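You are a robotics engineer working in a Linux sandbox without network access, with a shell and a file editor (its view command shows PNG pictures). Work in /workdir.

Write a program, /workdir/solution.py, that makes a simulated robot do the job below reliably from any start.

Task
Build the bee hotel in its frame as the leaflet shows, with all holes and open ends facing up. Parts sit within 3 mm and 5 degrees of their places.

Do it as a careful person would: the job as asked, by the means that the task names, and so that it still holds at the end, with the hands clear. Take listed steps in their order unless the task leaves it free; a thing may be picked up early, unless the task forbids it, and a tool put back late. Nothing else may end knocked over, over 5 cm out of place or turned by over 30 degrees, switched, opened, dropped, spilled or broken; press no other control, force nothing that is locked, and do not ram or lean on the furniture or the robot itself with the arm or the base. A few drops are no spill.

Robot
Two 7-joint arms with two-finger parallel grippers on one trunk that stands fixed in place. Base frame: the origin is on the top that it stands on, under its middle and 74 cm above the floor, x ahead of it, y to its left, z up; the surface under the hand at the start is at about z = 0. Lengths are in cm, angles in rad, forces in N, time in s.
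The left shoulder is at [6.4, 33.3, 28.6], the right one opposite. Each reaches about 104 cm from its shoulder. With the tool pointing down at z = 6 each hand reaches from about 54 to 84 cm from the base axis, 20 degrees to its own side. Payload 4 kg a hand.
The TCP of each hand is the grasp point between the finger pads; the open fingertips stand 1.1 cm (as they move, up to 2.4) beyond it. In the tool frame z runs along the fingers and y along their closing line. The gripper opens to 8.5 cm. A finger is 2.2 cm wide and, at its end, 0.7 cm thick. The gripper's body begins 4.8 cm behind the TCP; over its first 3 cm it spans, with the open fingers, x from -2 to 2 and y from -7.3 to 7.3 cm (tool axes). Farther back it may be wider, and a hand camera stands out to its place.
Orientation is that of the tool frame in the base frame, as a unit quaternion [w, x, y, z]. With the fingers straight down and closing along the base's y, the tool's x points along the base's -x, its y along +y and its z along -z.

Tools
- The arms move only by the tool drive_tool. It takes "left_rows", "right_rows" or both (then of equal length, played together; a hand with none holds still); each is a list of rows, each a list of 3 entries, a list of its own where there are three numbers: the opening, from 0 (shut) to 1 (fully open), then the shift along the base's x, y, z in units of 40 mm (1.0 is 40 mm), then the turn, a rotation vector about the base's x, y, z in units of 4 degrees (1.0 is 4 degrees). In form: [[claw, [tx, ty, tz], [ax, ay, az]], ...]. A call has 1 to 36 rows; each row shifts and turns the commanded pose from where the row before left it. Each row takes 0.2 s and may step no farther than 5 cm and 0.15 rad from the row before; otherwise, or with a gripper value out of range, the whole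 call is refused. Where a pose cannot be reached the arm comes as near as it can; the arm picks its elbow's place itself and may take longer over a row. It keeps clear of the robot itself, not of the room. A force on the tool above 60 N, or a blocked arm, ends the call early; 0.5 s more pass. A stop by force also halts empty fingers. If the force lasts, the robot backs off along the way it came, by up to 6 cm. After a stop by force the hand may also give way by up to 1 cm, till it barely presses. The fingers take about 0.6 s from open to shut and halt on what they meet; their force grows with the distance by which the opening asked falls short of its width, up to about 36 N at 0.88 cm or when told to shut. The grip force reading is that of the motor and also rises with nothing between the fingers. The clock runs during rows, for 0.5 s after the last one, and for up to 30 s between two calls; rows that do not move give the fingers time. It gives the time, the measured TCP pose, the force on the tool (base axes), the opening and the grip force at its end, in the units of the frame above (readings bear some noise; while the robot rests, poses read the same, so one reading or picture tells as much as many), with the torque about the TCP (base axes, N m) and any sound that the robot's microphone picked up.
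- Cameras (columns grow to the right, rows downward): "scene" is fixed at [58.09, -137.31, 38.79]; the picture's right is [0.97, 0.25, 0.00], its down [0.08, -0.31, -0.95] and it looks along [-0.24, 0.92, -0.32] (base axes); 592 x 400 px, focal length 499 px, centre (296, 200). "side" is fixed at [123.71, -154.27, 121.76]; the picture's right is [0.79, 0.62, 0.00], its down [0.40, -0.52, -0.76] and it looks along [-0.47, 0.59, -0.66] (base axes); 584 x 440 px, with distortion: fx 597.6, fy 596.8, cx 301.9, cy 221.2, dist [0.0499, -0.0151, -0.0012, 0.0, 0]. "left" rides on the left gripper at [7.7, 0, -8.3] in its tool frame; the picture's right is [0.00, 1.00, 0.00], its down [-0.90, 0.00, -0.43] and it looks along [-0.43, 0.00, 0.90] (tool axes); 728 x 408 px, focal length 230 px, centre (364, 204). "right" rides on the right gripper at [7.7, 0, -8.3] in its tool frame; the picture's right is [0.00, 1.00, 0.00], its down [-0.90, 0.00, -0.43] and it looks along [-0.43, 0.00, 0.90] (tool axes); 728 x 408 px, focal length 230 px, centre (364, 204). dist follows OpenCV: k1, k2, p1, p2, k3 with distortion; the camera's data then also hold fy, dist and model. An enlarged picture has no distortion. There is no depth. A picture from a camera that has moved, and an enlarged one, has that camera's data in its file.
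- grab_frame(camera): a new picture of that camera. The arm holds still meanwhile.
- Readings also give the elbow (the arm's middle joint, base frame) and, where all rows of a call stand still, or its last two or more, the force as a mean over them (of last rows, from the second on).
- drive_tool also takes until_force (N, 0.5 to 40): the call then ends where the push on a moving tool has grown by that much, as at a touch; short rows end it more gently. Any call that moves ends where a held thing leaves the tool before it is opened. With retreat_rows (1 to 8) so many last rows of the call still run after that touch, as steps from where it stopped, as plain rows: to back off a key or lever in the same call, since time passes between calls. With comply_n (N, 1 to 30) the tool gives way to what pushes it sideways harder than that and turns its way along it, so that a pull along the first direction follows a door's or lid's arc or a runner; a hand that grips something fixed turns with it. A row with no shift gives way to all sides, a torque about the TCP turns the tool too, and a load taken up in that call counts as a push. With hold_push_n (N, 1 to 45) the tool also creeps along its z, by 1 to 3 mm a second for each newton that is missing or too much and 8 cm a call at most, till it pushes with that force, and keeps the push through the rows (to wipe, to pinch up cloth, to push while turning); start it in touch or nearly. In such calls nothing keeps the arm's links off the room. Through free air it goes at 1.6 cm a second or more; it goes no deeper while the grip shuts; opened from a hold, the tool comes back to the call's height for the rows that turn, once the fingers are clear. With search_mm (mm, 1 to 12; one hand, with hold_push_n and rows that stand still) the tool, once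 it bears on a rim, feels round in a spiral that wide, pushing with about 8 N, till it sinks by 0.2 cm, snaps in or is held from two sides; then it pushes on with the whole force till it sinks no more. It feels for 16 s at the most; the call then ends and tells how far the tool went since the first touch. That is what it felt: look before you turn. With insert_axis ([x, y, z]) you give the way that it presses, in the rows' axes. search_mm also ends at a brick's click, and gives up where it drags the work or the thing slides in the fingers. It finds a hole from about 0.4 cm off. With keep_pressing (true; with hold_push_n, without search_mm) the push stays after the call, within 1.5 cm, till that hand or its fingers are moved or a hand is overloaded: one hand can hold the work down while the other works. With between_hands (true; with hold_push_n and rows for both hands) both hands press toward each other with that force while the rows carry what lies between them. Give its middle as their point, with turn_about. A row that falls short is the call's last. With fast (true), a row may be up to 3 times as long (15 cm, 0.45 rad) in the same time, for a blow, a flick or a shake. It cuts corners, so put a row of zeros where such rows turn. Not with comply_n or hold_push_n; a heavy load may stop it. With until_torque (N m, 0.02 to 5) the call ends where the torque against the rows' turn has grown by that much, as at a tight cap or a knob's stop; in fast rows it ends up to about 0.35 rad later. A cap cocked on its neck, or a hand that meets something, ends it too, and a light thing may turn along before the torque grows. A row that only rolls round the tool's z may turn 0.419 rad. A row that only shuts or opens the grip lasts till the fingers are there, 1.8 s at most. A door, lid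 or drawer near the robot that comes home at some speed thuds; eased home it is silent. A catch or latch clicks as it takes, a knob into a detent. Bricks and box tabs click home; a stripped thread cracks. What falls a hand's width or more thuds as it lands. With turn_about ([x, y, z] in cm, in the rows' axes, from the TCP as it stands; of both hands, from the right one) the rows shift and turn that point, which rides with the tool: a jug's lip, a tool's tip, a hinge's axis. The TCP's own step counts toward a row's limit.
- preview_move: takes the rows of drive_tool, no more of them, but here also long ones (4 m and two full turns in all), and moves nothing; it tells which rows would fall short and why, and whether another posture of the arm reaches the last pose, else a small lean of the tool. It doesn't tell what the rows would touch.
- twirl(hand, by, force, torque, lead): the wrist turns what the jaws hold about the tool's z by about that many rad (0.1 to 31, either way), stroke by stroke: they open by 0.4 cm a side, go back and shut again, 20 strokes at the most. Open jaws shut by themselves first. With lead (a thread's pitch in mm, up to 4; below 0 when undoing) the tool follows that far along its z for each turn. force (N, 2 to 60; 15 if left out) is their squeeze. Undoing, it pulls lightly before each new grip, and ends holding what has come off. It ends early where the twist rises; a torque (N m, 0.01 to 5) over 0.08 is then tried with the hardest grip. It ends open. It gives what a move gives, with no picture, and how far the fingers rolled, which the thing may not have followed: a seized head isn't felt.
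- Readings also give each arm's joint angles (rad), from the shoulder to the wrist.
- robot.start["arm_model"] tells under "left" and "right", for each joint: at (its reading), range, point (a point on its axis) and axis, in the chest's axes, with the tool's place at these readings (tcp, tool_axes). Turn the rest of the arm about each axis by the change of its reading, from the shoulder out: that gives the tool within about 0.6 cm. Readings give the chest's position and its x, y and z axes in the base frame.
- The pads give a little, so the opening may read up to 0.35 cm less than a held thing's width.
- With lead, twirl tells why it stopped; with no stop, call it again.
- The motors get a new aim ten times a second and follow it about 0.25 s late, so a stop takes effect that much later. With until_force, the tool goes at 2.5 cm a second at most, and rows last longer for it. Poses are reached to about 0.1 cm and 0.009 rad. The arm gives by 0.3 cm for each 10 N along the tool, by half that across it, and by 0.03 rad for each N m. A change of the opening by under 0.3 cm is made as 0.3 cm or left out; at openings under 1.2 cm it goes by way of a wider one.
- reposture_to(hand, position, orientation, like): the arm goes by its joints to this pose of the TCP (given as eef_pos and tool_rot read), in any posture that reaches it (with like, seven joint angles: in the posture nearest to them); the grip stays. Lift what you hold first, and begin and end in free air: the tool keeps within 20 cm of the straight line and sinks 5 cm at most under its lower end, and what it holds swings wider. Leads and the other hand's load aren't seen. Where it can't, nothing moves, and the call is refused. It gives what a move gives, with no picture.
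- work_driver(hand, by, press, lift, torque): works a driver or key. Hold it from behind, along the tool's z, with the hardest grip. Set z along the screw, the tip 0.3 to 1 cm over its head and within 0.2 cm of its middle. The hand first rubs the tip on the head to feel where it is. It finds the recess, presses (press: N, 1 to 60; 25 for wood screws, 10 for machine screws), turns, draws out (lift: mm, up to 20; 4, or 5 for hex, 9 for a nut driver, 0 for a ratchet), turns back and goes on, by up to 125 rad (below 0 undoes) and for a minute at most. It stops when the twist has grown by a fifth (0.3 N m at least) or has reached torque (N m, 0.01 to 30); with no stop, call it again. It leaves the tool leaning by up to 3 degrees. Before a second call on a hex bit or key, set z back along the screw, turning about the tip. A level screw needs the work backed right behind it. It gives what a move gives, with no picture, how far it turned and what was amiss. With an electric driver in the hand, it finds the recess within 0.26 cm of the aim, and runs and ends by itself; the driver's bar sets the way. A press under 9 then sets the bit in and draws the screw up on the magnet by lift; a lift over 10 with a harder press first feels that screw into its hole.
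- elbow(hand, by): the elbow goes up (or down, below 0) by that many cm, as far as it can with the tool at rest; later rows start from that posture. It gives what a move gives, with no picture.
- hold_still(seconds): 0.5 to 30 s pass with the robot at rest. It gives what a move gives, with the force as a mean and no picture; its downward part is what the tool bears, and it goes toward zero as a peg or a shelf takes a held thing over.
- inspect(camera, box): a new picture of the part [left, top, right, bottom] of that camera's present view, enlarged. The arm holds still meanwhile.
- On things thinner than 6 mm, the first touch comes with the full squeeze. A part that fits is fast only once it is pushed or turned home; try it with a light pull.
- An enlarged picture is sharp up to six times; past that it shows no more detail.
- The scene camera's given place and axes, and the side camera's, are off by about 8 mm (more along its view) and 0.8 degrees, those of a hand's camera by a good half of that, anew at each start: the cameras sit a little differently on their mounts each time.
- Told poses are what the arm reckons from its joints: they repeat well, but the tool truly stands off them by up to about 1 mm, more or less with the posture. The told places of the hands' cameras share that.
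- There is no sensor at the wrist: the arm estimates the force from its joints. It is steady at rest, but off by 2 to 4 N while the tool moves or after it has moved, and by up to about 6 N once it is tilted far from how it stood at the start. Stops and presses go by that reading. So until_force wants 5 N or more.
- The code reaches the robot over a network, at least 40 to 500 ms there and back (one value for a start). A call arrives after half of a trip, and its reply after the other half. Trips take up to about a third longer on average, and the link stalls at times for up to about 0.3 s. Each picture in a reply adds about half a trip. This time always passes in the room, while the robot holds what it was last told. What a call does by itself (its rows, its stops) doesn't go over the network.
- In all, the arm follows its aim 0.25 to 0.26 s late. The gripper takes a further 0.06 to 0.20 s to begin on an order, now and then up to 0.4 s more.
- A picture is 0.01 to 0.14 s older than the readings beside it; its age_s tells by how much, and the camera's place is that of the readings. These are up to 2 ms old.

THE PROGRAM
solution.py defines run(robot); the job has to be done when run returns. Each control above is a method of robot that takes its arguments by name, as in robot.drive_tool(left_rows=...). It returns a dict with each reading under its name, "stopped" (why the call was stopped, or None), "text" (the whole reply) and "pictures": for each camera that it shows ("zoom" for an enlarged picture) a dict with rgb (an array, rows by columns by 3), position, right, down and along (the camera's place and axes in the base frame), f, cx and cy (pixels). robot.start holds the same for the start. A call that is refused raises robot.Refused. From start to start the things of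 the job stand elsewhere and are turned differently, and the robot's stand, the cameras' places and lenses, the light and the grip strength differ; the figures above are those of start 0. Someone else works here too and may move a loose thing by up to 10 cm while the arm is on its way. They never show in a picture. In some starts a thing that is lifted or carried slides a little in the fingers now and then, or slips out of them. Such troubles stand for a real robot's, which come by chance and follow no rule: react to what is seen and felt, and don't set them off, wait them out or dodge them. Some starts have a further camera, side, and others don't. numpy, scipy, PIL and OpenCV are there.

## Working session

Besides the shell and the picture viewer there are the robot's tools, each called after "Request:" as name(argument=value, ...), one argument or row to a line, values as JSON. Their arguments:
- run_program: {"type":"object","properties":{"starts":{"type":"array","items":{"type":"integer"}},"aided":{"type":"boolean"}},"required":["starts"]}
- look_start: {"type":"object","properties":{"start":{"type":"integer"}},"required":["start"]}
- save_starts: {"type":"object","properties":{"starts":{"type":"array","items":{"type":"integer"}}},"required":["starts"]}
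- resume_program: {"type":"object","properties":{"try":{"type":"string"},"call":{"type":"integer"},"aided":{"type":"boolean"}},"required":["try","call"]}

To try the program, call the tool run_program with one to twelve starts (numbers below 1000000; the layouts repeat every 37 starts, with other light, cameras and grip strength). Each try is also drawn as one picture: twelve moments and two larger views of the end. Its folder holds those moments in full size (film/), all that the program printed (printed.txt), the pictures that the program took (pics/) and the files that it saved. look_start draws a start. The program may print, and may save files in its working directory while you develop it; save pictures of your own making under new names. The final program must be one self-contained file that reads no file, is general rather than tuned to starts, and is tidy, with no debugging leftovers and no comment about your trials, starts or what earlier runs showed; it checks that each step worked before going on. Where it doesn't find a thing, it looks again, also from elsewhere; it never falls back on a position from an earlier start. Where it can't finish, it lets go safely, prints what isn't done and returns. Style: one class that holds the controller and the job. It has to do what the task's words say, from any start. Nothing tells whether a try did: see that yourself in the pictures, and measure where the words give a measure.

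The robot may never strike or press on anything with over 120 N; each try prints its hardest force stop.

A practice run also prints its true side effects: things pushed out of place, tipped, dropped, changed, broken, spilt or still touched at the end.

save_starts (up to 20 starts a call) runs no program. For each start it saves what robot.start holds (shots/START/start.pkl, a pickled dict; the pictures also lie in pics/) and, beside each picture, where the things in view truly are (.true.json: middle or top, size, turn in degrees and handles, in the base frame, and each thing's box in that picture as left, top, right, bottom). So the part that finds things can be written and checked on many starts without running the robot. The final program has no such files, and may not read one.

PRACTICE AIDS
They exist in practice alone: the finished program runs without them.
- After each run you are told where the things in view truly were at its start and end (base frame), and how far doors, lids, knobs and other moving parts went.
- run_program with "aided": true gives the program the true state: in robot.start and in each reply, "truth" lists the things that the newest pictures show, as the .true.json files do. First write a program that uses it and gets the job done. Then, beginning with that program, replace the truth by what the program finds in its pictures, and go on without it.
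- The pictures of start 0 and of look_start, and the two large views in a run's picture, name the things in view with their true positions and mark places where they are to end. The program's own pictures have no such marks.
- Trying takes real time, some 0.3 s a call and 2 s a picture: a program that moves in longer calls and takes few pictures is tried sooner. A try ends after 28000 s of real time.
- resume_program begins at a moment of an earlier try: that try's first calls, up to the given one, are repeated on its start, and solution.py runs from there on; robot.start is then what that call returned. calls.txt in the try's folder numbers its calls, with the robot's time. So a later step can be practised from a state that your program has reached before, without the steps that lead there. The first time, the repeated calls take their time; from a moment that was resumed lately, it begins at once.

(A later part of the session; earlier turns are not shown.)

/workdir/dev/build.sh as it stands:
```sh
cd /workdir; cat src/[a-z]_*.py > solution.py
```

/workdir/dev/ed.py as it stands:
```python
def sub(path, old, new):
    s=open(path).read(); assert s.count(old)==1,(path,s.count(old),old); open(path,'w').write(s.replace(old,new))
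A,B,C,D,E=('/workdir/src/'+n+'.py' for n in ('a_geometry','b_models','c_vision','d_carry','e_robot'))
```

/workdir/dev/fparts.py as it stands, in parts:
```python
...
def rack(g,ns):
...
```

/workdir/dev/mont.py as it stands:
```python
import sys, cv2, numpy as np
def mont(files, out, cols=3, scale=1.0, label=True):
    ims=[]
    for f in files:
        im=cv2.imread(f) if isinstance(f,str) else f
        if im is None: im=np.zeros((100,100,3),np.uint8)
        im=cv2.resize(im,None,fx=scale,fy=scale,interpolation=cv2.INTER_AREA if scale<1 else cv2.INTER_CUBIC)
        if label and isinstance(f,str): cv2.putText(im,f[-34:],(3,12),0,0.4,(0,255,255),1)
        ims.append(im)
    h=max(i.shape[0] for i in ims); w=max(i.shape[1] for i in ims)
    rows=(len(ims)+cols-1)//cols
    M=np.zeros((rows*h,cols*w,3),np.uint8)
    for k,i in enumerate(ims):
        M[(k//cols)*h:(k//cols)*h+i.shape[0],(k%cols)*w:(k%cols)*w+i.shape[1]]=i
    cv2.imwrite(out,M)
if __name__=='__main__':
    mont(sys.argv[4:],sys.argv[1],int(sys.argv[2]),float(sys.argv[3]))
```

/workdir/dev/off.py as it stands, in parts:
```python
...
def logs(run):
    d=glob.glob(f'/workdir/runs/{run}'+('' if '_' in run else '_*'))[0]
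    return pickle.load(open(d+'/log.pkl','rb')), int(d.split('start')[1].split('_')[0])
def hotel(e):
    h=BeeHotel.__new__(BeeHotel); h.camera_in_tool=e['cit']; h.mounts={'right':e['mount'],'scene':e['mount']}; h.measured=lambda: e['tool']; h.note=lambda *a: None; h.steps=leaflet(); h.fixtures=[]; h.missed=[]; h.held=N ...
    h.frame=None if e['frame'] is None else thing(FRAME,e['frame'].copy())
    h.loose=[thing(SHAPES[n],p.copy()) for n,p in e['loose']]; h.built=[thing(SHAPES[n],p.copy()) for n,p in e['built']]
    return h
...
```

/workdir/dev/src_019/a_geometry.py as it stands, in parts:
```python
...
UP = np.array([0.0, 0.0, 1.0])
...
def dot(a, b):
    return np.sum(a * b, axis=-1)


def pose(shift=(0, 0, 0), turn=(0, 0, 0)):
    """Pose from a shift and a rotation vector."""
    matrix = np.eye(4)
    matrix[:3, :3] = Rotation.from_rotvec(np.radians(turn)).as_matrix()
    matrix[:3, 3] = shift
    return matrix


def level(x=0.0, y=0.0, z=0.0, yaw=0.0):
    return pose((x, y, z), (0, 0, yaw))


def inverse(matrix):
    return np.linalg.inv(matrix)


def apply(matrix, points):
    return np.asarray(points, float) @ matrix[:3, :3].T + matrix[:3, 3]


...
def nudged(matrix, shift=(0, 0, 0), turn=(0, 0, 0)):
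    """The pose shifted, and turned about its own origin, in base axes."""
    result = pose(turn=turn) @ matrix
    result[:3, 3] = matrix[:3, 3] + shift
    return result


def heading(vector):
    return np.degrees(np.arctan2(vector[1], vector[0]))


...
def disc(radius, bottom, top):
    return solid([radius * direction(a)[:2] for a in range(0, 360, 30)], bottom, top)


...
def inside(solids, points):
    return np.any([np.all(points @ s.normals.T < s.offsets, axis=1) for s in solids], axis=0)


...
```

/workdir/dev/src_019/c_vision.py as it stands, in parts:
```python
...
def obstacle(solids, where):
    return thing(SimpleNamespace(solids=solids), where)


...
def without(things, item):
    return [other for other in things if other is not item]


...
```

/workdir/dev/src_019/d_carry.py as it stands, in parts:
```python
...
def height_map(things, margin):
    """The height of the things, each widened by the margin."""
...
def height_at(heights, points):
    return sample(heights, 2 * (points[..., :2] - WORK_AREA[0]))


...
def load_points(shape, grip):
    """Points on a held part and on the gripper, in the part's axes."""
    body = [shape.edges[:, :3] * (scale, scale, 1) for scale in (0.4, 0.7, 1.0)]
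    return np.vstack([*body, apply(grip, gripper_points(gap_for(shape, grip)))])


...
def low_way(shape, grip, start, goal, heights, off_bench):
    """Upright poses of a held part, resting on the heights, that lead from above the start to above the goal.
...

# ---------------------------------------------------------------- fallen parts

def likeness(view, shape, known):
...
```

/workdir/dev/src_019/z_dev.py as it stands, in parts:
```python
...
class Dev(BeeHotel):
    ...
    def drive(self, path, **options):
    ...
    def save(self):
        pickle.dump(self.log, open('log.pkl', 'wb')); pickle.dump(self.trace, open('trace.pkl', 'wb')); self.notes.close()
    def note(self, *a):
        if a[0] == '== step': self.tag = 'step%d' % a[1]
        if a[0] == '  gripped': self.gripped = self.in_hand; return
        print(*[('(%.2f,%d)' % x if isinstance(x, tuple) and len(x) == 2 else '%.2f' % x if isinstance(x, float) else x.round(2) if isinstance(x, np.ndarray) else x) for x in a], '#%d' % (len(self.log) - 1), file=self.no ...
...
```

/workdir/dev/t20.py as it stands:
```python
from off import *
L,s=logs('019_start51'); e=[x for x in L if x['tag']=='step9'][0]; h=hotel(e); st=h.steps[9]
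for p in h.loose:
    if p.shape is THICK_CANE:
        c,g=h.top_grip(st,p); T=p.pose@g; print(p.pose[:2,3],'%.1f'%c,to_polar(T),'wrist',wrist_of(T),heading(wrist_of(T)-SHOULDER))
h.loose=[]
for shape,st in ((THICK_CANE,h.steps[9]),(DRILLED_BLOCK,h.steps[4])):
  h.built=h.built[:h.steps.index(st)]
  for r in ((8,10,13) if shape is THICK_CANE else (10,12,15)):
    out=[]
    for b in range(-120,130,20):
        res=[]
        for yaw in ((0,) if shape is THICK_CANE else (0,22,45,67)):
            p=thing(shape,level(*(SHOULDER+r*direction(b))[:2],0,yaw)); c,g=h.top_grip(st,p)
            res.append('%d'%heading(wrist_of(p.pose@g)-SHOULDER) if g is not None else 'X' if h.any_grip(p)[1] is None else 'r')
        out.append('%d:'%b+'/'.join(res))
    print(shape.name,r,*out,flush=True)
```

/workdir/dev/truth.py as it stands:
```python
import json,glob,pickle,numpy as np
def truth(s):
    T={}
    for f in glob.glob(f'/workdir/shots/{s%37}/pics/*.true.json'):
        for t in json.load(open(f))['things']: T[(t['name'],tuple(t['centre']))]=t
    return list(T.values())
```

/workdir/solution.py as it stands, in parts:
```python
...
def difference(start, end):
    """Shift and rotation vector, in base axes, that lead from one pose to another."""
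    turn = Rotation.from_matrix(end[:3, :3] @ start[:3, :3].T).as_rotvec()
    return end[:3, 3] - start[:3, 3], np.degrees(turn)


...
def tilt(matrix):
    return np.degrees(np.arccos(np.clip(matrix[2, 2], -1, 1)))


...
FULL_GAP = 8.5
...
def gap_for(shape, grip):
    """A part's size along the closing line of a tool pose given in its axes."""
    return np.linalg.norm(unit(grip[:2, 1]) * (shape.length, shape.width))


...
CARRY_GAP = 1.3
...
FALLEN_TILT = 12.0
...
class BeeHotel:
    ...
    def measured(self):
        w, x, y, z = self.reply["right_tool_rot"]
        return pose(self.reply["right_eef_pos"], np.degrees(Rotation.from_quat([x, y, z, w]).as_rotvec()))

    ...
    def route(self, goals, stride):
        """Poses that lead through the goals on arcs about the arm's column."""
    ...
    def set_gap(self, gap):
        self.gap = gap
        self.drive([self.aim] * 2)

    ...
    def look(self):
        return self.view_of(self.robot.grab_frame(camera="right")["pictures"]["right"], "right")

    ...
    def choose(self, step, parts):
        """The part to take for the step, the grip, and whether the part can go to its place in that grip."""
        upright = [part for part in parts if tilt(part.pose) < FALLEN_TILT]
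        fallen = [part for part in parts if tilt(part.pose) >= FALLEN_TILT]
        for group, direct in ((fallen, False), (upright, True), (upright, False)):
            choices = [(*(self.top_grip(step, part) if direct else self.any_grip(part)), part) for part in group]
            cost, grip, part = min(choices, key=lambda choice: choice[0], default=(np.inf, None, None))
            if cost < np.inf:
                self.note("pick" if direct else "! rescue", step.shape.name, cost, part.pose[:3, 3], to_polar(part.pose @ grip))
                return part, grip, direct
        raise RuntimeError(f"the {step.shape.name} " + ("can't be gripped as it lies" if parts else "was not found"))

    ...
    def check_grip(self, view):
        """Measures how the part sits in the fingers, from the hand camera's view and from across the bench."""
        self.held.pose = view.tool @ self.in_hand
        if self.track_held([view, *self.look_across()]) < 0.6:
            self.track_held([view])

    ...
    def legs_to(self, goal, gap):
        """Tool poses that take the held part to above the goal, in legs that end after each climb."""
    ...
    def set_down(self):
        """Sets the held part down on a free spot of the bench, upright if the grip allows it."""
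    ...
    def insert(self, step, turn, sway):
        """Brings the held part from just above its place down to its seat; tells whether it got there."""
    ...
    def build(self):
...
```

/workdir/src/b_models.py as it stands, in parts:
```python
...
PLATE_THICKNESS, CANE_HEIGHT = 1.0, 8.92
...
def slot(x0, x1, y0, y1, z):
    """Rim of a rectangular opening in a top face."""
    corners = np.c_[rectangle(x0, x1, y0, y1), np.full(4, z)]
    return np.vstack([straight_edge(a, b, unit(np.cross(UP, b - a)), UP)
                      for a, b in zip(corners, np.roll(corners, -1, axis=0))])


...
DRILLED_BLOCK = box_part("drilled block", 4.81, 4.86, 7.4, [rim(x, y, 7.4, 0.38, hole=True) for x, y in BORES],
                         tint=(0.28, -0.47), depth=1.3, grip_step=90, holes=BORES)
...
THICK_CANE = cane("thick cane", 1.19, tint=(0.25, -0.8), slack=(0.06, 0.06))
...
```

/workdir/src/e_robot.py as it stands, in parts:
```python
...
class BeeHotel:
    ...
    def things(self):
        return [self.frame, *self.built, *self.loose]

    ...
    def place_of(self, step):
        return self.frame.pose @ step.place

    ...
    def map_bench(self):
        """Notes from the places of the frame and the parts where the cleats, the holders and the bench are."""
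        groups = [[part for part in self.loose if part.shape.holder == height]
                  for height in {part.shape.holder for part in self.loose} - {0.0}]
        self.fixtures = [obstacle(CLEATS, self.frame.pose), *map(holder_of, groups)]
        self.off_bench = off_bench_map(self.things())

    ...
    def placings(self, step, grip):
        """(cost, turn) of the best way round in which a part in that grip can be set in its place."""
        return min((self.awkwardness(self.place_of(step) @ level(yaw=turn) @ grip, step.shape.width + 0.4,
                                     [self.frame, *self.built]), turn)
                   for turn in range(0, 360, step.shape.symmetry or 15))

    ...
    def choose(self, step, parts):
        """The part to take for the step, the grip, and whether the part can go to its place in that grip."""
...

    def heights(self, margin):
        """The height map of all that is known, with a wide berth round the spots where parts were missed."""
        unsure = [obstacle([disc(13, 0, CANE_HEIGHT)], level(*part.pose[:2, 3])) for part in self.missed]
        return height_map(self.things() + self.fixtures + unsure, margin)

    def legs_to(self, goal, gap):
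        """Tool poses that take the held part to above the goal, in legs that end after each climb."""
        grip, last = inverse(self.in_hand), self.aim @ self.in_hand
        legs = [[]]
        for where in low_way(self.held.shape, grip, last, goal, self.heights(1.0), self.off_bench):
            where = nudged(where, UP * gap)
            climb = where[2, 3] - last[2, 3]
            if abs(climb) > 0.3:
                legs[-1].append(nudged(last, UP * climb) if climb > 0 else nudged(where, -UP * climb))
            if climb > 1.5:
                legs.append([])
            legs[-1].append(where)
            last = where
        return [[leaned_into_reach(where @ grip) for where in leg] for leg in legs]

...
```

```bash
cd /workdir/dev; python - <<'EOF'
s=open('t20.py').read().replace('''for shape,st in ((THICK_CANE,h.steps[9]),(DRILLED_BLOCK,h.steps[4])):
  h.built=h.built[:h.steps.index(st)]''','''for shape,k in ((THICK_CANE,9),(DRILLED_BLOCK,4)):
  h.built=h.built[:k]; st=h.steps[k]''').replace('range(-120,130,20)','range(-120,130,30)').replace('(0,22,45,67)','(0,30,60)')
open('t20.py','w').write(s)
EOF
timeout 570 python t20.py | tail -6
```

```text
thick cane 8 -120:-120 -90:-90 -60:-60 -30:-29 0:0 30:30 60:59 90:89 120:120
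thick cane 10 -120:-101 -90:-71 -60:-60 -30:-29 0:0 30:30 60:59 90:71 120:111
thick cane 13 -120:-74 -90:-56 -60:-60 -30:-29 0:0 30:29 60:59 90:56 120:74
drilled block 10 -120:-101/-138/-120 -90:-90/-71/-108 -60:-78/-60/-41 -30:-11/-48/-30 0:0/18/-18 30:11/29/48 60:78/41/59 90:89/r/71 120:r/119/138
drilled block 12 -120:-104/-81/-120 -90:-90/-74/-52 -60:-75/-60/-44 -30:-14/-45/-30 0:0/15/-15 30:14/29/45 60:75/44/59 90:90/52/74 120:104/119/81
drilled block 15 -120:-108/-92/-66 -90:-36/-78/-62 -60:-32/-60/-48 -30:-18/-41/-30 0:0/11/-11 30:18/29/41 60:32/48/59 90:36/62/78 120:108/66/92
```

```bash
cd /workdir/dev; python - <<'EOF'
from ed import *
sub(D,'''# ---------------------------------------------------------------- fallen parts
''','''def along_slot(shape, grip, start, goal, rack, heights):
    """Upright poses of a held board, resting on the heights, that lead along its slot till it is out of the rack."""
    box, load = rack.shape.solids[0], load_points(shape, grip)
    end = np.argmax(box.normals @ start[:3, 0] * dot(start[:3, 0], (goal - start)[:3, 3]))
    length = box.offsets[end] - dot(box.normals[end], start[:3, 3]) + shape.length / 2
    way = [level(*(start[:3, 3] + d * box.normals[end])[:2], 0, heading(start[:, 0])) for d in np.arange(length + 2.5)]
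    lifts = [np.max(height_at(heights, apply(where, load)[None]) - load[:, 2]) for where in way]
    return [nudged(where, UP * max(lift, shape.seat)) for where, lift in zip(way, lifts)]


# ---------------------------------------------------------------- fallen parts
''')
sub(E,'''    def heights(self, margin):
        """The height map of all that is known, with a wide berth round the spots where parts were missed."""
        unsure = [obstacle([disc(13, 0, CANE_HEIGHT)], level(*part.pose[:2, 3])) for part in self.missed]
        return height_map(self.things() + self.fixtures + unsure, margin)
''','''    def heights(self, margin, but=None):
        """The height map of all that is known, with a wide berth round the spots where parts were missed."""
        unsure = [obstacle([disc(13, 0, CANE_HEIGHT)], level(*part.pose[:2, 3])) for part in self.missed]
        return height_map(self.things() + without(self.fixtures, but) + unsure, margin)

    def way_to(self, goal):
        """Resting poses of the held part that lead to above the goal; a board first follows its slot."""
        shape, grip, start = self.held.shape, inverse(self.in_hand), self.aim @ self.in_hand
        way = []
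        for holder in self.fixtures[1:] * bool(shape.seat):
            if inside(holder.shape.solids, start[None, :3, 3] + 0.4 * UP)[0]:
                way = along_slot(shape, grip, start, goal, holder, self.heights(1.0, but=holder))
        return way + low_way(shape, grip, [start, *way][-1], goal, self.heights(1.0), self.off_bench)
''')
sub(E,'''        for where in low_way(self.held.shape, grip, last, goal, self.heights(1.0), self.off_bench):
''','''        for where in self.way_to(goal):
''')
EOF
sh build.sh; cat > t21.py <<'EOF'
from off import *
L,s=logs('019_start52')
h0=hotel([e for e in L if e['tag']=='step0'][0]); h0.map_bench()
for k in (0,1,2,3,17,18):
    e=[x for x in L if x['tag']=='step%d'%k][0]; h=hotel(e); h.fixtures=h0.fixtures; h.off_bench=h0.off_bench; st=h.steps[k]
    part,g,_=h.choose(st,[p for p in h.loose if p.shape is st.shape]); h.loose=without(h.loose,part); h.held=part; h.in_hand=inverse(g); h.aim=part.pose@g
    turn=level(yaw=h.placings(st,g)[1]); W=h.way_to(h.place_of(st)@st.approach@turn); out=[]
    for i,w in enumerate(W):
        if i in (0,len(W)-1) or abs(w[2,3]-W[i-1][2,3])>0.2 or i%8==0: out.append('%d(%.1f %.1f %.1f|%d)'%(i,*w[:3,3],heading(w[:,0])))
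    print(k,st.shape.name,*out)
EOF
python t21.py
```

```text
0 grooved shelf 0(36.6 -74.1 0.6|90) 8(36.6 -66.1 0.6|90) 9(36.6 -65.1 1.2|90) 11(36.6 -63.1 7.1|90) 16(36.6 -58.1 7.2|90) 24(38.0 -51.0 7.1|90) 32(41.4 -44.0 7.1|90)
1 plain shelf 0(31.6 -74.1 0.8|90) 8(31.6 -66.1 2.6|90) 9(31.6 -65.1 4.1|90) 11(31.6 -63.1 7.1|90) 16(31.5 -58.1 7.1|90) 24(33.0 -51.0 7.1|90) 32(32.8 -44.0 7.1|89)
2 divider 0(41.6 -78.8 0.6|90) 3(41.6 -75.8 3.9|90) 4(41.6 -74.8 6.5|90) 8(41.6 -70.8 6.5|90) 16(41.6 -62.8 5.1|90) 17(41.6 -61.8 0.6|90) 20(41.6 -58.8 1.1|90) 24(42.0 -59.0 1.1|110) 27(42.0 -59.0 -0.1|131) 32(43.0 -58.0 -0.1|159) 36(44.0 -57.0 1.1|179) 37(44.0 -56.0 3.8|179) 38(44.0 -55.0 7.2|179) 40(44.0 -53.0 7.2|179) 46(44.4 -46.9 7.2|179)
3 divider 0(41.6 -69.4 0.6|90) 8(41.6 -61.4 0.6|90) 11(41.6 -58.4 1.1|90) 16(46.0 -58.0 1.1|90) 17(47.0 -58.0 -0.1|90) 24(52.0 -55.0 -0.1|104) 32(54.0 -53.0 -0.1|145) 40(54.0 -50.0 -0.1|-179) 48(53.0 -42.0 1.1|-179) 50(51.0 -41.0 7.1|-179) 56(45.0 -41.0 7.1|-179) 57(44.4 -40.9 7.1|-179)
17 roof board 0(26.6 -74.1 0.6|89) 8(26.5 -66.1 0.6|89) 16(26.5 -58.1 4.1|89) 24(28.0 -54.0 4.1|107) 28(27.8 -52.7 4.1|125)
18 roof board 0(26.6 -74.1 0.6|89) 8(26.5 -66.1 0.6|89) 16(26.5 -58.1 4.7|89) 17(26.5 -57.1 10.0|89) 24(27.0 -51.0 10.0|89) 32(27.0 -43.0 10.0|89) 35(28.0 -40.0 9.1|89) 40(28.0 -36.0 9.1|83) 43(28.0 -36.0 4.1|62) 45(27.8 -35.0 4.1|55)
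```

```bash
cd /workdir/dev; python - <<'EOF'
from ed import *
sub(E,'''            cost, grip, part = min(choices, key=lambda choice: choice[0], default=(np.inf, None, None))
''','''            cost, grip, part = min(choices, default=(np.inf, None, None), key=lambda choice: choice[0] + 0.05
                                   * np.linalg.norm((choice[2].pose - self.place_of(step))[:2, 3]))
''')
EOF
cat > drop.py <<'EOF'

class Drop(Dev):
    dropped = set()
    def carry(self, goal):
        k = int(self.tag[4:])
        if k in DROPS and k not in self.dropped:
            self.dropped.add(k); rng = np.random.default_rng(int(abs(self.frame.pose[0, 3]) * 1e6) + k)
            path = self.route([p for leg in self.legs_to(goal, CARRY_GAP) for p in leg], 1.5)
            high = [i for i, p in enumerate(path[:-3]) if (p @ self.in_hand)[2, 3] > 4.5]
            i = high[rng.integers(len(high))]
            self.drive(path[:max(i - 2, 1)], until_force=15)
            rows = []; g = (gap_for(self.held.shape, inverse(self.in_hand)) + 0.5) / FULL_GAP
            for p in path[max(i - 2, 1):i + 3]:
                s, t = difference(self.aim, p); rows.append([g, (s / 4).tolist(), (t / 4).tolist()]); self.aim = p
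            self.reply = self.robot.drive_tool(right_rows=rows); self.aim = self.measured()
            self.note('! FORCED DROP', (path[i] @ self.in_hand)[:3, 3])
            self.set_gap(0.0); self.check_grip(self.look())
        return super().carry(goal)
    def carry_out(self, step):
        self.count = getattr(self, 'count', -1) + 1; self.tag = 'step%d' % self.count
        try: super().carry_out(step)
        except RuntimeError as e:
            self.note('FAILED', repr(e)); print('skip', self.count, e)
            if self.held: self.set_down()
            self.steps = without(self.steps, step)
            for p in [p for p in self.loose if p.shape is step.shape and tilt(p.pose) > FALLEN_TILT][:1]:
                self.loose = without(self.loose, p); self.fixtures.insert(1, obstacle(p.shape.solids, p.pose))
def run(robot):
    h = Drop(robot)
    try: h.build()
    finally: h.save()
EOF
sed -i "s/if a\[0\] == '== step': self.tag = 'step%d' % a\[1\]/if a[0] == '== step': a = (a[0], getattr(self, 'count', a[1] - 1) + 1, *a[2:]); self.tag = 'step%d' % a[1]/" ../src/z_dev.py
sh build.sh; cat drop.py >> ../solution.py; echo "DROPS = {2, 5, 7, 8, 10, 12, 15, 16}" >> ../solution.py; python -c "
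import sys; sys.path.insert(0,'/workdir'); import solution"
```

```text
(no output)
```

Request:
run_program(
  starts=[1,4,6,51],
  aided=true,
)

```text
start 1: the program crashed; ended at 1215 s after 453 calls; force stops 0; side effects: wj bees thick cane3 is still touched; picture: runs/023_start1/film.png
truly, at the start (base frame, cm): grooved shelf board middle [41.5, -79.0, 3.6], turned 90.0 degrees; plain shelf board middle [36.5, -79.0, 3.6], turned 90.0 degrees; divider board middle [46.5, -83.7, 3.6], turned 90.0 degrees; drilled block middle [22.4, -41.8, 3.7], turned -54.0 degrees; roof board middle [31.5, -79.0, 5.0], turned 90.0 degrees; divider board middle [46.5, -74.3, 3.6], turned 90.0 degrees; drilled block middle [42.9, -17.5, 3.7], turned -143.0 degrees; roof board middle [26.5, -79.0, 5.0], turned 90.0 degrees; lacewing block middle [18.8, -24.5, 3.7], turned -101.0 degrees; cane plate middle [56.0, -72.7, 1.7], turned 91.0 degrees; thick bamboo cane middle [13.9, -42.9, 4.5], turned -22.0 degrees; thin bamboo cane middle [29.0, -29.5, 4.5], turned 90.0 degrees; thin bamboo cane middle [35.0, -23.7, 4.5], turned 90.0 degrees; thick bamboo cane middle [60.6, -15.6, 4.5], turned 109.0 degrees; thick bamboo cane middle [52.9, -19.4, 4.5], turned -109.0 degrees; thin bamboo cane middle [29.0, -17.9, 4.5], turned 90.0 degrees
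truly, at the end (base frame, cm): grooved shelf board middle [46.3, -49.0, 4.2], turned 90.0 degrees; plain shelf board middle [37.8, -48.9, 4.2], turned 90.0 degrees; divider board middle [49.3, -51.9, 4.2], turned -180.0 degrees; drilled block middle [49.3, -43.0, 4.9], turned -90.0 degrees; roof board middle [31.5, -79.0, 5.0], turned 90.0 degrees; divider board middle [49.4, -46.1, 4.2], turned -179.0 degrees; drilled block middle [49.3, -54.8, 4.9], turned 90.0 degrees; roof board middle [26.5, -79.0, 5.0], turned 90.0 degrees; lacewing block middle [49.3, -49.0, 4.9], turned 91.0 degrees; cane plate middle [58.4, -48.2, 3.4], turned 87.0 degrees; thick bamboo cane middle [13.9, -42.9, 4.5], turned -22.0 degrees; thin bamboo cane middle [29.4, -29.6, 4.5], turned 102.0 degrees; thin bamboo cane middle [35.0, -23.7, 4.5], turned 90.0 degrees; thick bamboo cane middle [60.6, -15.6, 4.5], turned 109.0 degrees; thick bamboo cane middle [40.1, -51.8, 12.9], turned 166.0 degrees; thin bamboo cane middle [29.0, -17.9, 4.5], turned 90.0 degrees
the divider slipped out of the fingers; looking for it
the drilled block slipped out of the fingers; looking for it
the drilled block slipped out of the fingers; looking for it
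the cane plate slipped out of the fingers; looking for it
skip 7 the cane plate was not found
the thick cane slipped out of the fingers; looking for it
Traceback (most recent call last):
  File "solution.py", line 1829, in run
    try: h.build()
         ~~~~~~~^^
  File "solution.py", line 1758, in build
    self.carry_out(step)
    ~~~~~~~~~~~~~~^^^^^^
  File "solution.py", line 1820, in carry_out
    try: super().carry_out(step)
         ~~~~~~~~~~~~~~~~~^^^^^^
  File "solution.py", line 1727, in carry_out
    self.attempt(step)
    ~~~~~~~~~~~~^^^^^^
  File "solution.py", line 1718, in attempt
    if direct and self.place(step):
                  ~~~~~~~~~~^^^^^^
  File "solution.py", line 1676, in place
    goal = self.sight(step) @ turn
           ~~~~~~~~~~^^^^^^
  File "solution.py", line 1622, in sight
    plate = next(part for part in self.built if part.shape is CANE_PLATE)
StopIteration

start 4: the program crashed; ended at 1266 s after 546 calls; force stops 0; side effects: wj bees thick cane4 is still touched; picture: runs/023_start4/film.png
truly, at the start (base frame, cm): grooved shelf board middle [41.5, -79.0, 3.6], turned 90.0 degrees; plain shelf board middle [36.5, -79.0, 3.6], turned 90.0 degrees; divider board middle [46.5, -83.7, 3.6], turned 90.0 degrees; drilled block middle [42.8, -23.6, 3.7], turned -2.0 degrees; roof board middle [31.5, -79.0, 5.0], turned 90.0 degrees; divider board middle [46.5, -74.3, 3.6], turned 90.0 degrees; drilled block middle [41.4, -15.5, 3.7], turned -138.0 degrees; roof board middle [26.5, -79.0, 5.0], turned 90.0 degrees; lacewing block middle [20.2, -12.5, 3.7], turned 171.0 degrees; cane plate middle [56.6, -74.2, 1.7], turned 91.0 degrees; thick bamboo cane middle [52.7, -21.8, 4.5], turned 62.0 degrees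; thin bamboo cane middle [29.0, -29.5, 4.5], turned 90.0 degrees; thin bamboo cane middle [35.0, -23.7, 4.5], turned 90.0 degrees; thick bamboo cane middle [13.8, -33.1, 4.5], turned -112.0 degrees; thick bamboo cane middle [54.6, -33.4, 4.5], turned 99.0 degrees; thin bamboo cane middle [29.0, -17.9, 4.5], turned 90.0 degrees
truly, at the end (base frame, cm): grooved shelf board middle [46.4, -48.9, 4.2], turned 90.0 degrees; plain shelf board middle [37.8, -48.9, 4.2], turned 90.0 degrees; divider board middle [49.4, -51.8, 4.2], turned -180.0 degrees; drilled block middle [49.4, -54.7, 4.9], turned -89.0 degrees; roof board middle [31.5, -79.0, 5.0], turned 90.0 degrees; divider board middle [49.4, -46.0, 4.2], turned -179.0 degrees; drilled block middle [49.4, -43.0, 4.9], turned 90.0 degrees; roof board middle [26.5, -79.0, 5.0], turned 90.0 degrees; lacewing block middle [49.4, -48.9, 4.9], turned 90.0 degrees; cane plate middle [49.7, -48.9, 10.3], turned 91.0 degrees; thick bamboo cane middle [52.7, -21.8, 4.5], turned 62.0 degrees; thin bamboo cane middle [29.0, -29.5, 4.5], turned 90.0 degrees; thin bamboo cane middle [35.0, -23.7, 4.5], turned 90.0 degrees; thick bamboo cane middle [13.8, -33.1, 4.5], turned -112.0 degrees; thick bamboo cane middle [54.7, -33.4, 4.5], turned 99.0 degrees; thin bamboo cane middle [29.0, -17.9, 4.5], turned 90.0 degrees
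the divider slipped out of the fingers; looking for it
the drilled block slipped out of the fingers; looking for it
the cane plate slipped out of the fingers; looking for it
skip 7 the cane plate was not found
the thick cane slipped out of the fingers; looking for it
Traceback (most recent call last):
  File "solution.py", line 1829, in run
    try: h.build()
         ~~~~~~~^^
  File "solution.py", line 1758, in build
    self.carry_out(step)
    ~~~~~~~~~~~~~~^^^^^^
  File "solution.py", line 1820, in carry_out
    try: super().carry_out(step)
         ~~~~~~~~~~~~~~~~~^^^^^^
  File "solution.py", line 1727, in carry_out
    self.attempt(step)
    ~~~~~~~~~~~~^^^^^^
  File "solution.py", line 1718, in attempt
    if direct and self.place(step):
                  ~~~~~~~~~~^^^^^^
  File "solution.py", line 1676, in place
    goal = self.sight(step) @ turn
           ~~~~~~~~~~^^^^^^
  File "solution.py", line 1622, in sight
    plate = next(part for part in self.built if part.shape is CANE_PLATE)
StopIteration

start 6: the program ran to its end; ended at 4345 s after 1578 calls; force stops 0; side effects: none; picture: runs/023_start6/film.png
truly, at the start (base frame, cm): grooved shelf board middle [36.5, -84.0, 3.6], turned 90.0 degrees; plain shelf board middle [31.5, -84.0, 3.6], turned 90.0 degrees; divider board middle [41.5, -88.7, 3.6], turned 90.0 degrees; drilled block middle [17.6, -33.2, 3.7], turned 79.0 degrees; roof board middle [26.5, -84.0, 5.0], turned 90.0 degrees; divider board middle [41.5, -79.3, 3.6], turned 90.0 degrees; drilled block middle [34.6, -6.6, 3.7], turned -67.0 degrees; roof board middle [21.5, -84.0, 5.0], turned 90.0 degrees; lacewing block middle [11.6, -21.1, 3.7], turned -120.0 degrees; cane plate middle [51.5, -77.6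, 1.7], turned 99.0 degrees; thick bamboo cane middle [15.4, -42.4, 4.5], turned -160.0 degrees; thin bamboo cane middle [24.0, -34.5, 4.5], turned 90.0 degrees; thin bamboo cane middle [30.0, -28.7, 4.5], turned 90.0 degrees; thick bamboo cane middle [34.0, -34.0, 4.5], turned -135.0 degrees; thick bamboo cane middle [40.0, -25.8, 4.5], turned -64.0 degrees; thin bamboo cane middle [24.0, -22.9, 4.5], turned 90.0 degrees
truly, at the end (base frame, cm): grooved shelf board middle [41.4, -54.0, 4.2], turned 90.0 degrees; plain shelf board middle [32.8, -54.0, 4.2], turned 90.0 degrees; divider board middle [44.4, -51.1, 4.2], turned 180.0 degrees; drilled block middle [44.3, -48.1, 4.9], turned 90.0 degrees; roof board middle [27.9, -60.3, 5.6], turned 125.0 degrees; divider board middle [44.8, -68.6, 0.4], turned 173.0 degrees; drilled block middle [44.3, -59.8, 4.9], turned 90.0 degrees; roof board middle [28.0, -47.4, 5.6], turned -125.0 degrees; lacewing block middle [44.3, -54.0, 4.9], turned 90.0 degrees; cane plate middle [37.2, -54.0, 7.3], turned 90.0 degrees; thick bamboo cane middle [39.0, -60.2, 5.7], turned -83.0 degrees; thin bamboo cane middle [35.4, -51.2, 5.7], turned 134.0 degrees; thin bamboo cane middle [35.4, -60.3, 5.7], turned 20.0 degrees; thick bamboo cane middle [35.4, -56.7, 5.7], turned 41.0 degrees; thick bamboo cane middle [39.0, -51.2, 5.7], turned -169.0 degrees; thin bamboo cane middle [39.1, -47.7, 5.7], turned -1.0 degrees
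the divider slipped out of the fingers; looking for it
the drilled block slipped out of the fingers; looking for it
the cane plate slipped out of the fingers; looking for it
the thick cane slipped out of the fingers; looking for it
the thick cane slipped out of the fingers; looking for it
skip 10 the thick cane could not be set in its place
the thin cane slipped out of the fingers; looking for it
skip 13 the thin cane could not be set in its place
the thin cane slipped out of the fingers; looking for it
the log slipped out of the fingers; looking for it
skip 16 the log was not found
The bee hotel is built.

start 51: the program crashed; ended at 1054 s after 467 calls; force stops 0; side effects: wj bees thick cane3 is still touched; picture: runs/023_start51/film.png
truly, at the start (base frame, cm): grooved shelf board middle [31.5, -84.0, 3.6], turned 90.0 degrees; plain shelf board middle [26.5, -84.0, 3.6], turned 90.0 degrees; divider board middle [36.5, -88.7, 3.6], turned 90.0 degrees; drilled block middle [37.3, -35.3, 3.7], turned 121.0 degrees; roof board middle [21.5, -84.0, 5.0], turned 90.0 degrees; divider board middle [36.5, -79.3, 3.6], turned 90.0 degrees; drilled block middle [36.3, -24.8, 3.7], turned -127.0 degrees; roof board middle [16.5, -84.0, 5.0], turned 90.0 degrees; lacewing block middle [19.3, -7.9, 3.7], turned -112.0 degrees; cane plate middle [44.0, -80.8, 1.7], turned 92.0 degrees; thick bamboo cane middle [12.9, -37.3, 4.5], turned 100.0 degrees; thin bamboo cane middle [19.0, -34.5, 4.5], turned 90.0 degrees; thin bamboo cane middle [25.0, -28.7, 4.5], turned 90.0 degrees; thick bamboo cane middle [4.9, -41.0, 4.5], turned -43.0 degrees; thick bamboo cane middle [48.8, -39.2, 4.5], turned -155.0 degrees; thin bamboo cane middle [19.0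, -22.9, 4.5], turned 90.0 degrees
truly, at the end (base frame, cm): grooved shelf board middle [36.4, -53.9, 4.2], turned 91.0 degrees; plain shelf board middle [27.7, -53.9, 4.2], turned 90.0 degrees; divider board middle [39.3, -56.8, 4.2], turned -179.0 degrees; drilled block middle [39.4, -59.7, 4.9], turned 90.0 degrees; roof board middle [21.5, -84.0, 5.0], turned 90.0 degrees; divider board middle [39.4, -50.9, 4.2], turned -180.0 degrees; drilled block middle [39.3, -47.9, 4.9], turned 91.0 degrees; roof board middle [16.5, -84.0, 5.0], turned 90.0 degrees; lacewing block middle [39.4, -53.8, 4.9], turned 90.0 degrees; cane plate middle [32.1, -58.7, 7.0], turned 90.0 degrees; thick bamboo cane middle [12.9, -37.3, 4.5], turned 100.0 degrees; thin bamboo cane middle [19.0, -34.5, 4.5], turned 90.0 degrees; thin bamboo cane middle [25.0, -28.7, 4.5], turned 90.0 degrees; thick bamboo cane middle [4.9, -41.0, 4.5], turned -43.0 degrees; thick bamboo cane middle [30.2, -56.8, 12.9], turned -71.0 degrees; thin bamboo cane middle [19.0, -22.9, 4.5], turned 90.0 degrees
the divider slipped out of the fingers; looking for it
the drilled block slipped out of the fingers; looking for it
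the cane plate slipped out of the fingers; looking for it
skip 7 the cane plate was not found
the thick cane slipped out of the fingers; looking for it
Traceback (most recent call last):
  File "solution.py", line 1829, in run
    try: h.build()
         ~~~~~~~^^
  File "solution.py", line 1758, in build
    self.carry_out(step)
    ~~~~~~~~~~~~~~^^^^^^
  File "solution.py", line 1820, in carry_out
    try: super().carry_out(step)
         ~~~~~~~~~~~~~~~~~^^^^^^
  File "solution.py", line 1727, in carry_out
    self.attempt(step)
    ~~~~~~~~~~~~^^^^^^
  File "solution.py", line 1718, in attempt
    if direct and self.place(step):
                  ~~~~~~~~~~^^^^^^
  File "solution.py", line 1676, in place
    goal = self.sight(step) @ turn
           ~~~~~~~~~~^^^^^^
  File "solution.py", line 1622, in sight
    plate = next(part for part in self.built if part.shape is CANE_PLATE)
StopIteration
```

```bash
cd /workdir/runs; cat > ../dev/dr.py <<'EOF'
"""dr.py RUN starts...: the story of each drop"""
import re,sys,glob
for s in sys.argv[2:]:
    print('#####',s); on=False; n=0; prev=None
    for l in open(f'/workdir/runs/{sys.argv[1]}_start{s}/notes.txt'):
        l=re.sub(' +',' ',l.rstrip()).replace('[ ','[')
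        if l.startswith('== step'): step=l.split()[2]; on=False; n=0
        if 'FORCED' in l or 'LOST' in l: on=True
        if on and l.startswith(('!','FAILED',' locate','pick',' check',' gone')) :
            n+=1
            if l.startswith('pick'): l=l[:l.index('[')]+l[l.rindex('#'):]
            if n<=int(__import__('os').environ.get('N',9)) or l.startswith('FAILED'): print(step,l[:105])
EOF
N=7 python ../dev/dr.py 023 1 4 51 | grep -v '^8'
```

```text
##### 1
2 ! FORCED DROP [49. -61. 5.07] #40
2  locate divider [48.5 -61.97 3.03] [0. -0. 1.] 0.98 #44
2 pick divider 2.55 #44
2  check [-0.02 -0.06 0.02 0.26 0.04 -0.2 ] (1.00,53) #59
5 ! FORCED DROP [31. -35. 5.25] #89
5  locate drilled block [29.93 -36.06 3.75] [0. -0. 1.] 1.04 #93
5 pick drilled block 6.51 #93
5 pick drilled block 6.57 #95
5  locate drilled block [29.65 -35.66 3.77] [0. -0. 1.] 1.05 #103
5 pick drilled block 6.79 #103
5 pick drilled block 6.50 #105
7 ! FORCED DROP [52. -49. 9.98] #146
7  locate cane plate [58.22 -56.16 6.96] [-0.74 0.06 -0.67] 0.37 #150
7  locate cane plate [27.61 -77.6 0.19] [0.1 0.02 -0.99] 0.50 #158
7  locate cane plate [38.27 -78.03 0.47] [0. 0. 1.] 0.36 #162
7  locate cane plate [47.02 -79.37 0.39] [0. 0. -1.] 0.64 #170
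7  locate cane plate [52.73 -78.13 5. ] [0.92 0. -0.39] 0.27 #174
7  locate cane plate [46.7 -77.79 0.63] [0.06 -0.02 1. ] 0.56 #182
7 FAILED RuntimeError('the cane plate was not found') #190
##### 4
2 ! FORCED DROP [49. -60. 8.44] #40
2  locate divider [50.11 -60.99 2.94] [0. 0. 1.] 0.89 #44
2 pick divider 2.57 #44
2  check [-0.01 0.02 -0.03 -0. -0.07 0.08] (0.95,44) #57
5 ! FORCED DROP [44. -39. 8.45] #98
5  locate drilled block [39.83 -32.39 3.92] [-0.85 0.17 0.49] 0.98 #102
5 ! unwind [-1.17 0.38 -1.45 1.99 0.42 1.14 0.91] #102
5  locate drilled block [39.9 -32.44 3.91] [-0.85 0.18 0.5 ] 1.03 #106
5 ! rescue drilled block 2.61 [43.05 -33.1 2.08] [33.25 1.21 7.63 167.09 -2.4 -10.02] #106
5  gone thick cane [0.02 0.19 0. ] (0.14,78) #107
5  locate thick cane [46.08 -25.66 1.26] [-0.15 -0.99 0. ] 0.95 #111
7 ! FORCED DROP [47. -49. 10.] #149
7  locate cane plate [60.91 -59.87 5.05] [0.93 -0. 0.36] 0.32 #153
7  locate cane plate [18.73 -23.83 5.63] [0.8 0. -0.6] 0.42 #161
7 ! unwind [-0.14 0.87 -1.4 1.61 0.87 1.41 0.7 ] #164
7  locate cane plate [16.4 -18.83 5.39] [-0.98 0. 0.2 ] 0.48 #165
7  locate cane plate [18.89 -19.95 5.5 ] [-0.84 -0. 0.55] 0.41 #169
7 ! unwind [-0.65 0.45 -1.96 2.1 0.44 1.25 0.74] #169
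7 FAILED RuntimeError('the cane plate was not found') #197
##### 51
2 ! FORCED DROP [39. -62. 8.44] #44
2  locate divider [39.02 -64.32 4.48] [0. -0. 1.] 0.74 #48
2 pick divider 2.84 #48
2  check [-0.01 0.01 -0.02 -0.01 -0.07 -0.16] (1.00,43) #61
5 ! FORCED DROP [39. -42. 8.47] #99
5  locate drilled block [38.89 -39.94 3.75] [0. 0. 1.] 0.98 #103
5 pick drilled block 6.67 #103
5 pick drilled block 6.85 #105
5  check [-0.03 -0. 0.09 0.01 -0.06 0.27] (0.98,154) #118
7 ! FORCED DROP [32. -58. 8.58] #131
7  locate cane plate [40.3 -76.38 4.69] [-0.96 0. -0.28] 0.49 #135
7 ! unwind [-1.92 0.44 -1.79 2.17 0.48 1.12 0.73] #135
7  locate cane plate [43.15 -82.38 4.75] [0.88 0. -0.48] 0.40 #139
7  locate cane plate [15.46 -67.32 12.6 ] [1. 0.02 0.09] 0.54 #147
7  locate cane plate [8.32 -59.21 5.03] [0.8 -0. -0.6] 0.40 #151
7  locate cane plate [7.82 -54.29 4. ] [0.77 0. -0.64] 0.41 #155
7 FAILED RuntimeError('the cane plate was not found') #187
```

```bash
cd /workdir/dev; wc -l src/*.py; cat src/a_geometry.py src/b_models.py
```

```text
wc: 'src/*.py': No such file or directory
cat: src/a_geometry.py: No such file or directory
cat: src/b_models.py: No such file or directory
```

```bash
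cd /workdir/dev; N=9 python dr.py 023 6 | cut -c1-220 | head -120
```

```text
##### 6
2 ! FORCED DROP [44. -66. 7.3] #52
2  locate divider [44.28 -70.12 1.12] [0.98 0.03 0.21] -10.55 #56
2  locate divider [11.13 -45.87 3.35] [0.6 -0.06 0.8 ] -10.54 #64
2  locate divider [8.6 -40.79 5.12] [0.17 -0.3 0.94] -10.53 #68
2  locate divider [7.29 -50.1 4.04] [-0.01 -0.16 0.99] -10.53 #76
2  locate divider [6.6 -39.53 3.43] [-0.37 -0.1 0.92] -10.53 #80
2 ! unwind [-2.13 0.41 -1.96 2.1 0.4 1.22 0.81] #80
2  locate divider [36.31 4.03 4.38] [-0.24 -0.68 0.7 ] 0.36 #88
2  locate divider [36.81 4.27 3.99] [-0.72 0.45 -0.53] 0.34 #92
5 ! FORCED DROP [31. -39. 5.38] #153
5  locate drilled block [20.93 -43.39 2.5 ] [0.2 0.98 0.01] 0.75 #157
5  locate drilled block [20.93 -43.38 2.51] [-0.19 -0.98 -0. ] 0.94 #161
5 ! rescue drilled block 9.71 [21.63 -39.74 2.53] [19.61 -42.65 5.5 301.6 16.75 11.38] #161
5 ! set down [45. -29.3 2.43] [-0. -1. 0.] [39.1 -4.23 5.49 274.56 19.95 1.59] #165
5 ! down 0.71 [0. -0.05 0.09 0.08 -0.03 -0.21] #169
5 ! rescue drilled block 3.49 [45. -29.35 2.43] [39. 0.19 4.42 269.82 40. -0.17] #169
5 ! set down [40. -19. 0.] [0. 0. 1.] [37.96 24.75 3.47 230.32 -38.46 32.14] #173
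5 ! down 0.80 [-0. 0.02 0.16 -0.19 -0.15 0.03] #177
7 ! FORCED DROP [48. -54. 10.04] #205
7  locate cane plate [52.13 -52.19 1.45] [0.23 -0. 0.97] 0.77 #209
7 ! rescue cane plate 1.13 [52.01 -52.19 0.97] [50.79 -22.21 5.28 201.51 -4.89 12.2 ] #209
7 ! set down [47. -36. 0.] [0. 0. 1.] [41.12 -4.24 4.32 79.24 -0.05 -0.35] #213
7 ! down 0.70 [0.05 -0.04 0.05 -0.06 0.05 -0.02] #217
7 pick cane plate 2.50 #217
7  check [0.03 0.01 0.08 0.11 -0.34 0.39] (0.87,298) #234
8 ! FORCED DROP [35. -48. 8.53] #236
8  locate thick cane [35.09 -50.28 9.25] [0.01 -0.94 0.34] 0.97 #240
8 ! rescue thick cane 3.43 [35.05 -46.08 7.74] [35.57 -35.05 10.87 125.6 40.87 29.26] #240
8 ! set down [39. -38. 0.] [0. 0. 1.] [33.65 -8.28 8.06 38.24 -12.89 16.01] #244
8 ! down 0.57 [0.05 -0.01 0.01 -0.07 -0. 0.08] #248
8 pick thick cane 3.91 #248
8  check [0.07 -0.2 0.03 0.16 0.05 -0. ] (0.87,54) #261
10 ! FORCED DROP [35. -42. 7.31] #274
10  locate thick cane [25.86 -38.9 3.08] [0.01 0.91 0.42] 0.93 #278
10 ! unwind [-0.91 0.92 -1.43 1.64 0.92 1.41 0.65] #281
10  locate thick cane [25.86 -39. 3.02] [0.01 0.9 0.43] 0.98 #282
10 ! rescue thick cane 3.30 [25.81 -43.03 1.11] [20.57 -15.11 3.67 104.49 -43.1 -11.14] #282
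10 ! take failed [0.12 0.09 -4.21] #284
10 ! rescue thick cane 3.44 [25.84 -42.91 1.06] [20.72 -16.55 4.07 106.13 -42.6 -12.45] #284
10 ! take failed [0.07 0.13 -3.25] #286
10 ! rescue thick cane 3.61 [25.81 -42.91 1.05] [20.52 -14.83 3.63 284.4 -42.91 -11.15] #286
10 FAILED RuntimeError('the thick cane could not be set in its place') #311
12 ! FORCED DROP [35. -45. 8.58] #332
12  locate thin cane [31.56 -43.52 4.83] [-0.84 -0.01 0.55] 0.89 #336
12 ! rescue thin cane 4.92 [35.3 -43.47 2.4 ] [25.88 -24.81 7.54 196.72 13.72 -2.06] #336
12 ! set down [38. -37. 0.] [0. 0. 1.] [32.67 -5.24 7.81 245.21 -46.2 21.26] #340
12 ! down 0.66 [0.09 0.07 0.15 -0.23 0.11 0.18] #344
12 pick thin cane 3.99 #344
12  check [0.01 -0.21 0.01 0.14 -0. -0. ] (0.87,43) #355
15 ! FORCED DROP [39. -47. 8.56] #559
15 pick thin cane 4.70 #559
15  check [-0.06 -0.21 0.01 0.12 -0.04 -0. ] (0.89,43) #574
16 ! FORCED DROP [29. -49. 8.56] #576
16  locate log [46.75 -38.48 5.52] [0.13 0.99 -0.11] 0.43 #580
16  locate log [42.38 -36.18 2.44] [0. 1. 0.] 0.38 #584
16 ! unwind [-1.16 0.37 -1.52 1.94 0.4 1.2 0.94] #584
16  locate log [65.93 -67.16 4.79] [0.45 -0.8 -0.39] 0.54 #592
16  locate log [48.03 -83.3 5.03] [-0.18 -0.97 -0.14] 0.34 #596
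16  locate log [52.55 -39.68 5.03] [0.27 0.79 -0.55] 0.29 #604
16  locate log [45.2 -35.84 3.81] [-0.16 0.93 -0.34] 0.33 #608
16  locate log [47.76 -38.07 3.85] [0.08 -0.87 -0.48] 0.32 #616
16 FAILED RuntimeError('the log was not found') #620
```

```bash
cd /workdir; ls; ls dev dev/src* src 2>/dev/null | head -120; cat dev/build.sh; cat dev/ed.py
```

```text
dev
pics
runs
shots
solution.py
src
start0
dev:
ba.py
base.py
build.sh
cal0.npy
cal0b.npy
cal0c.npy
dr.py
drop.py
ed.py
ff2.py
ff3.py
fitframe.py
fpad.py
fparts.py
fparts2.py
frame.json
frame2.json
geo.py
lg.py
m1.png
m2.png
mont.py
o1.txt
o2.txt
off.py
pv.py
rep.py
sol_014.py
src_014
src_016
src_018
src_019
sv.py
t1.png
t1.py
t10.py
t11.py
t12.py
t13.py
t14.py
t15.py
t16.py
t17.py
t18.py
t19.py
t2.png
t2.py
t20.py
t21.py
t3.png
t3.py
t4.py
t5.py
t6.py
t7.py
t8.py
t9.py
tr.py
truth.py

dev/src_014:
a_geometry.py
b_models.py
c_vision.py
d_robot.py
z_dev.py

dev/src_016:
a_geometry.py
b_models.py
c_vision.py
d_robot.py
z_dev.py

dev/src_018:
a_geometry.py
b_models.py
c_vision.py
d_carry.py
e_robot.py
z_dev.py

dev/src_019:
a_geometry.py
b_models.py
c_vision.py
d_carry.py
e_robot.py
z_dev.py

src:
a_geometry.py
b_models.py
c_vision.py
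d_carry.py
e_robot.py
z_dev.py
cd /workdir; cat src/[a-z]_*.py > solution.py
def sub(path, old, new):
    s=open(path).read(); assert s.count(old)==1,(path,s.count(old),old); open(path,'w').write(s.replace(old,new))
A,B,C,D,E=('/workdir/src/'+n+'.py' for n in ('a_geometry','b_models','c_vision','d_carry','e_robot'))
```

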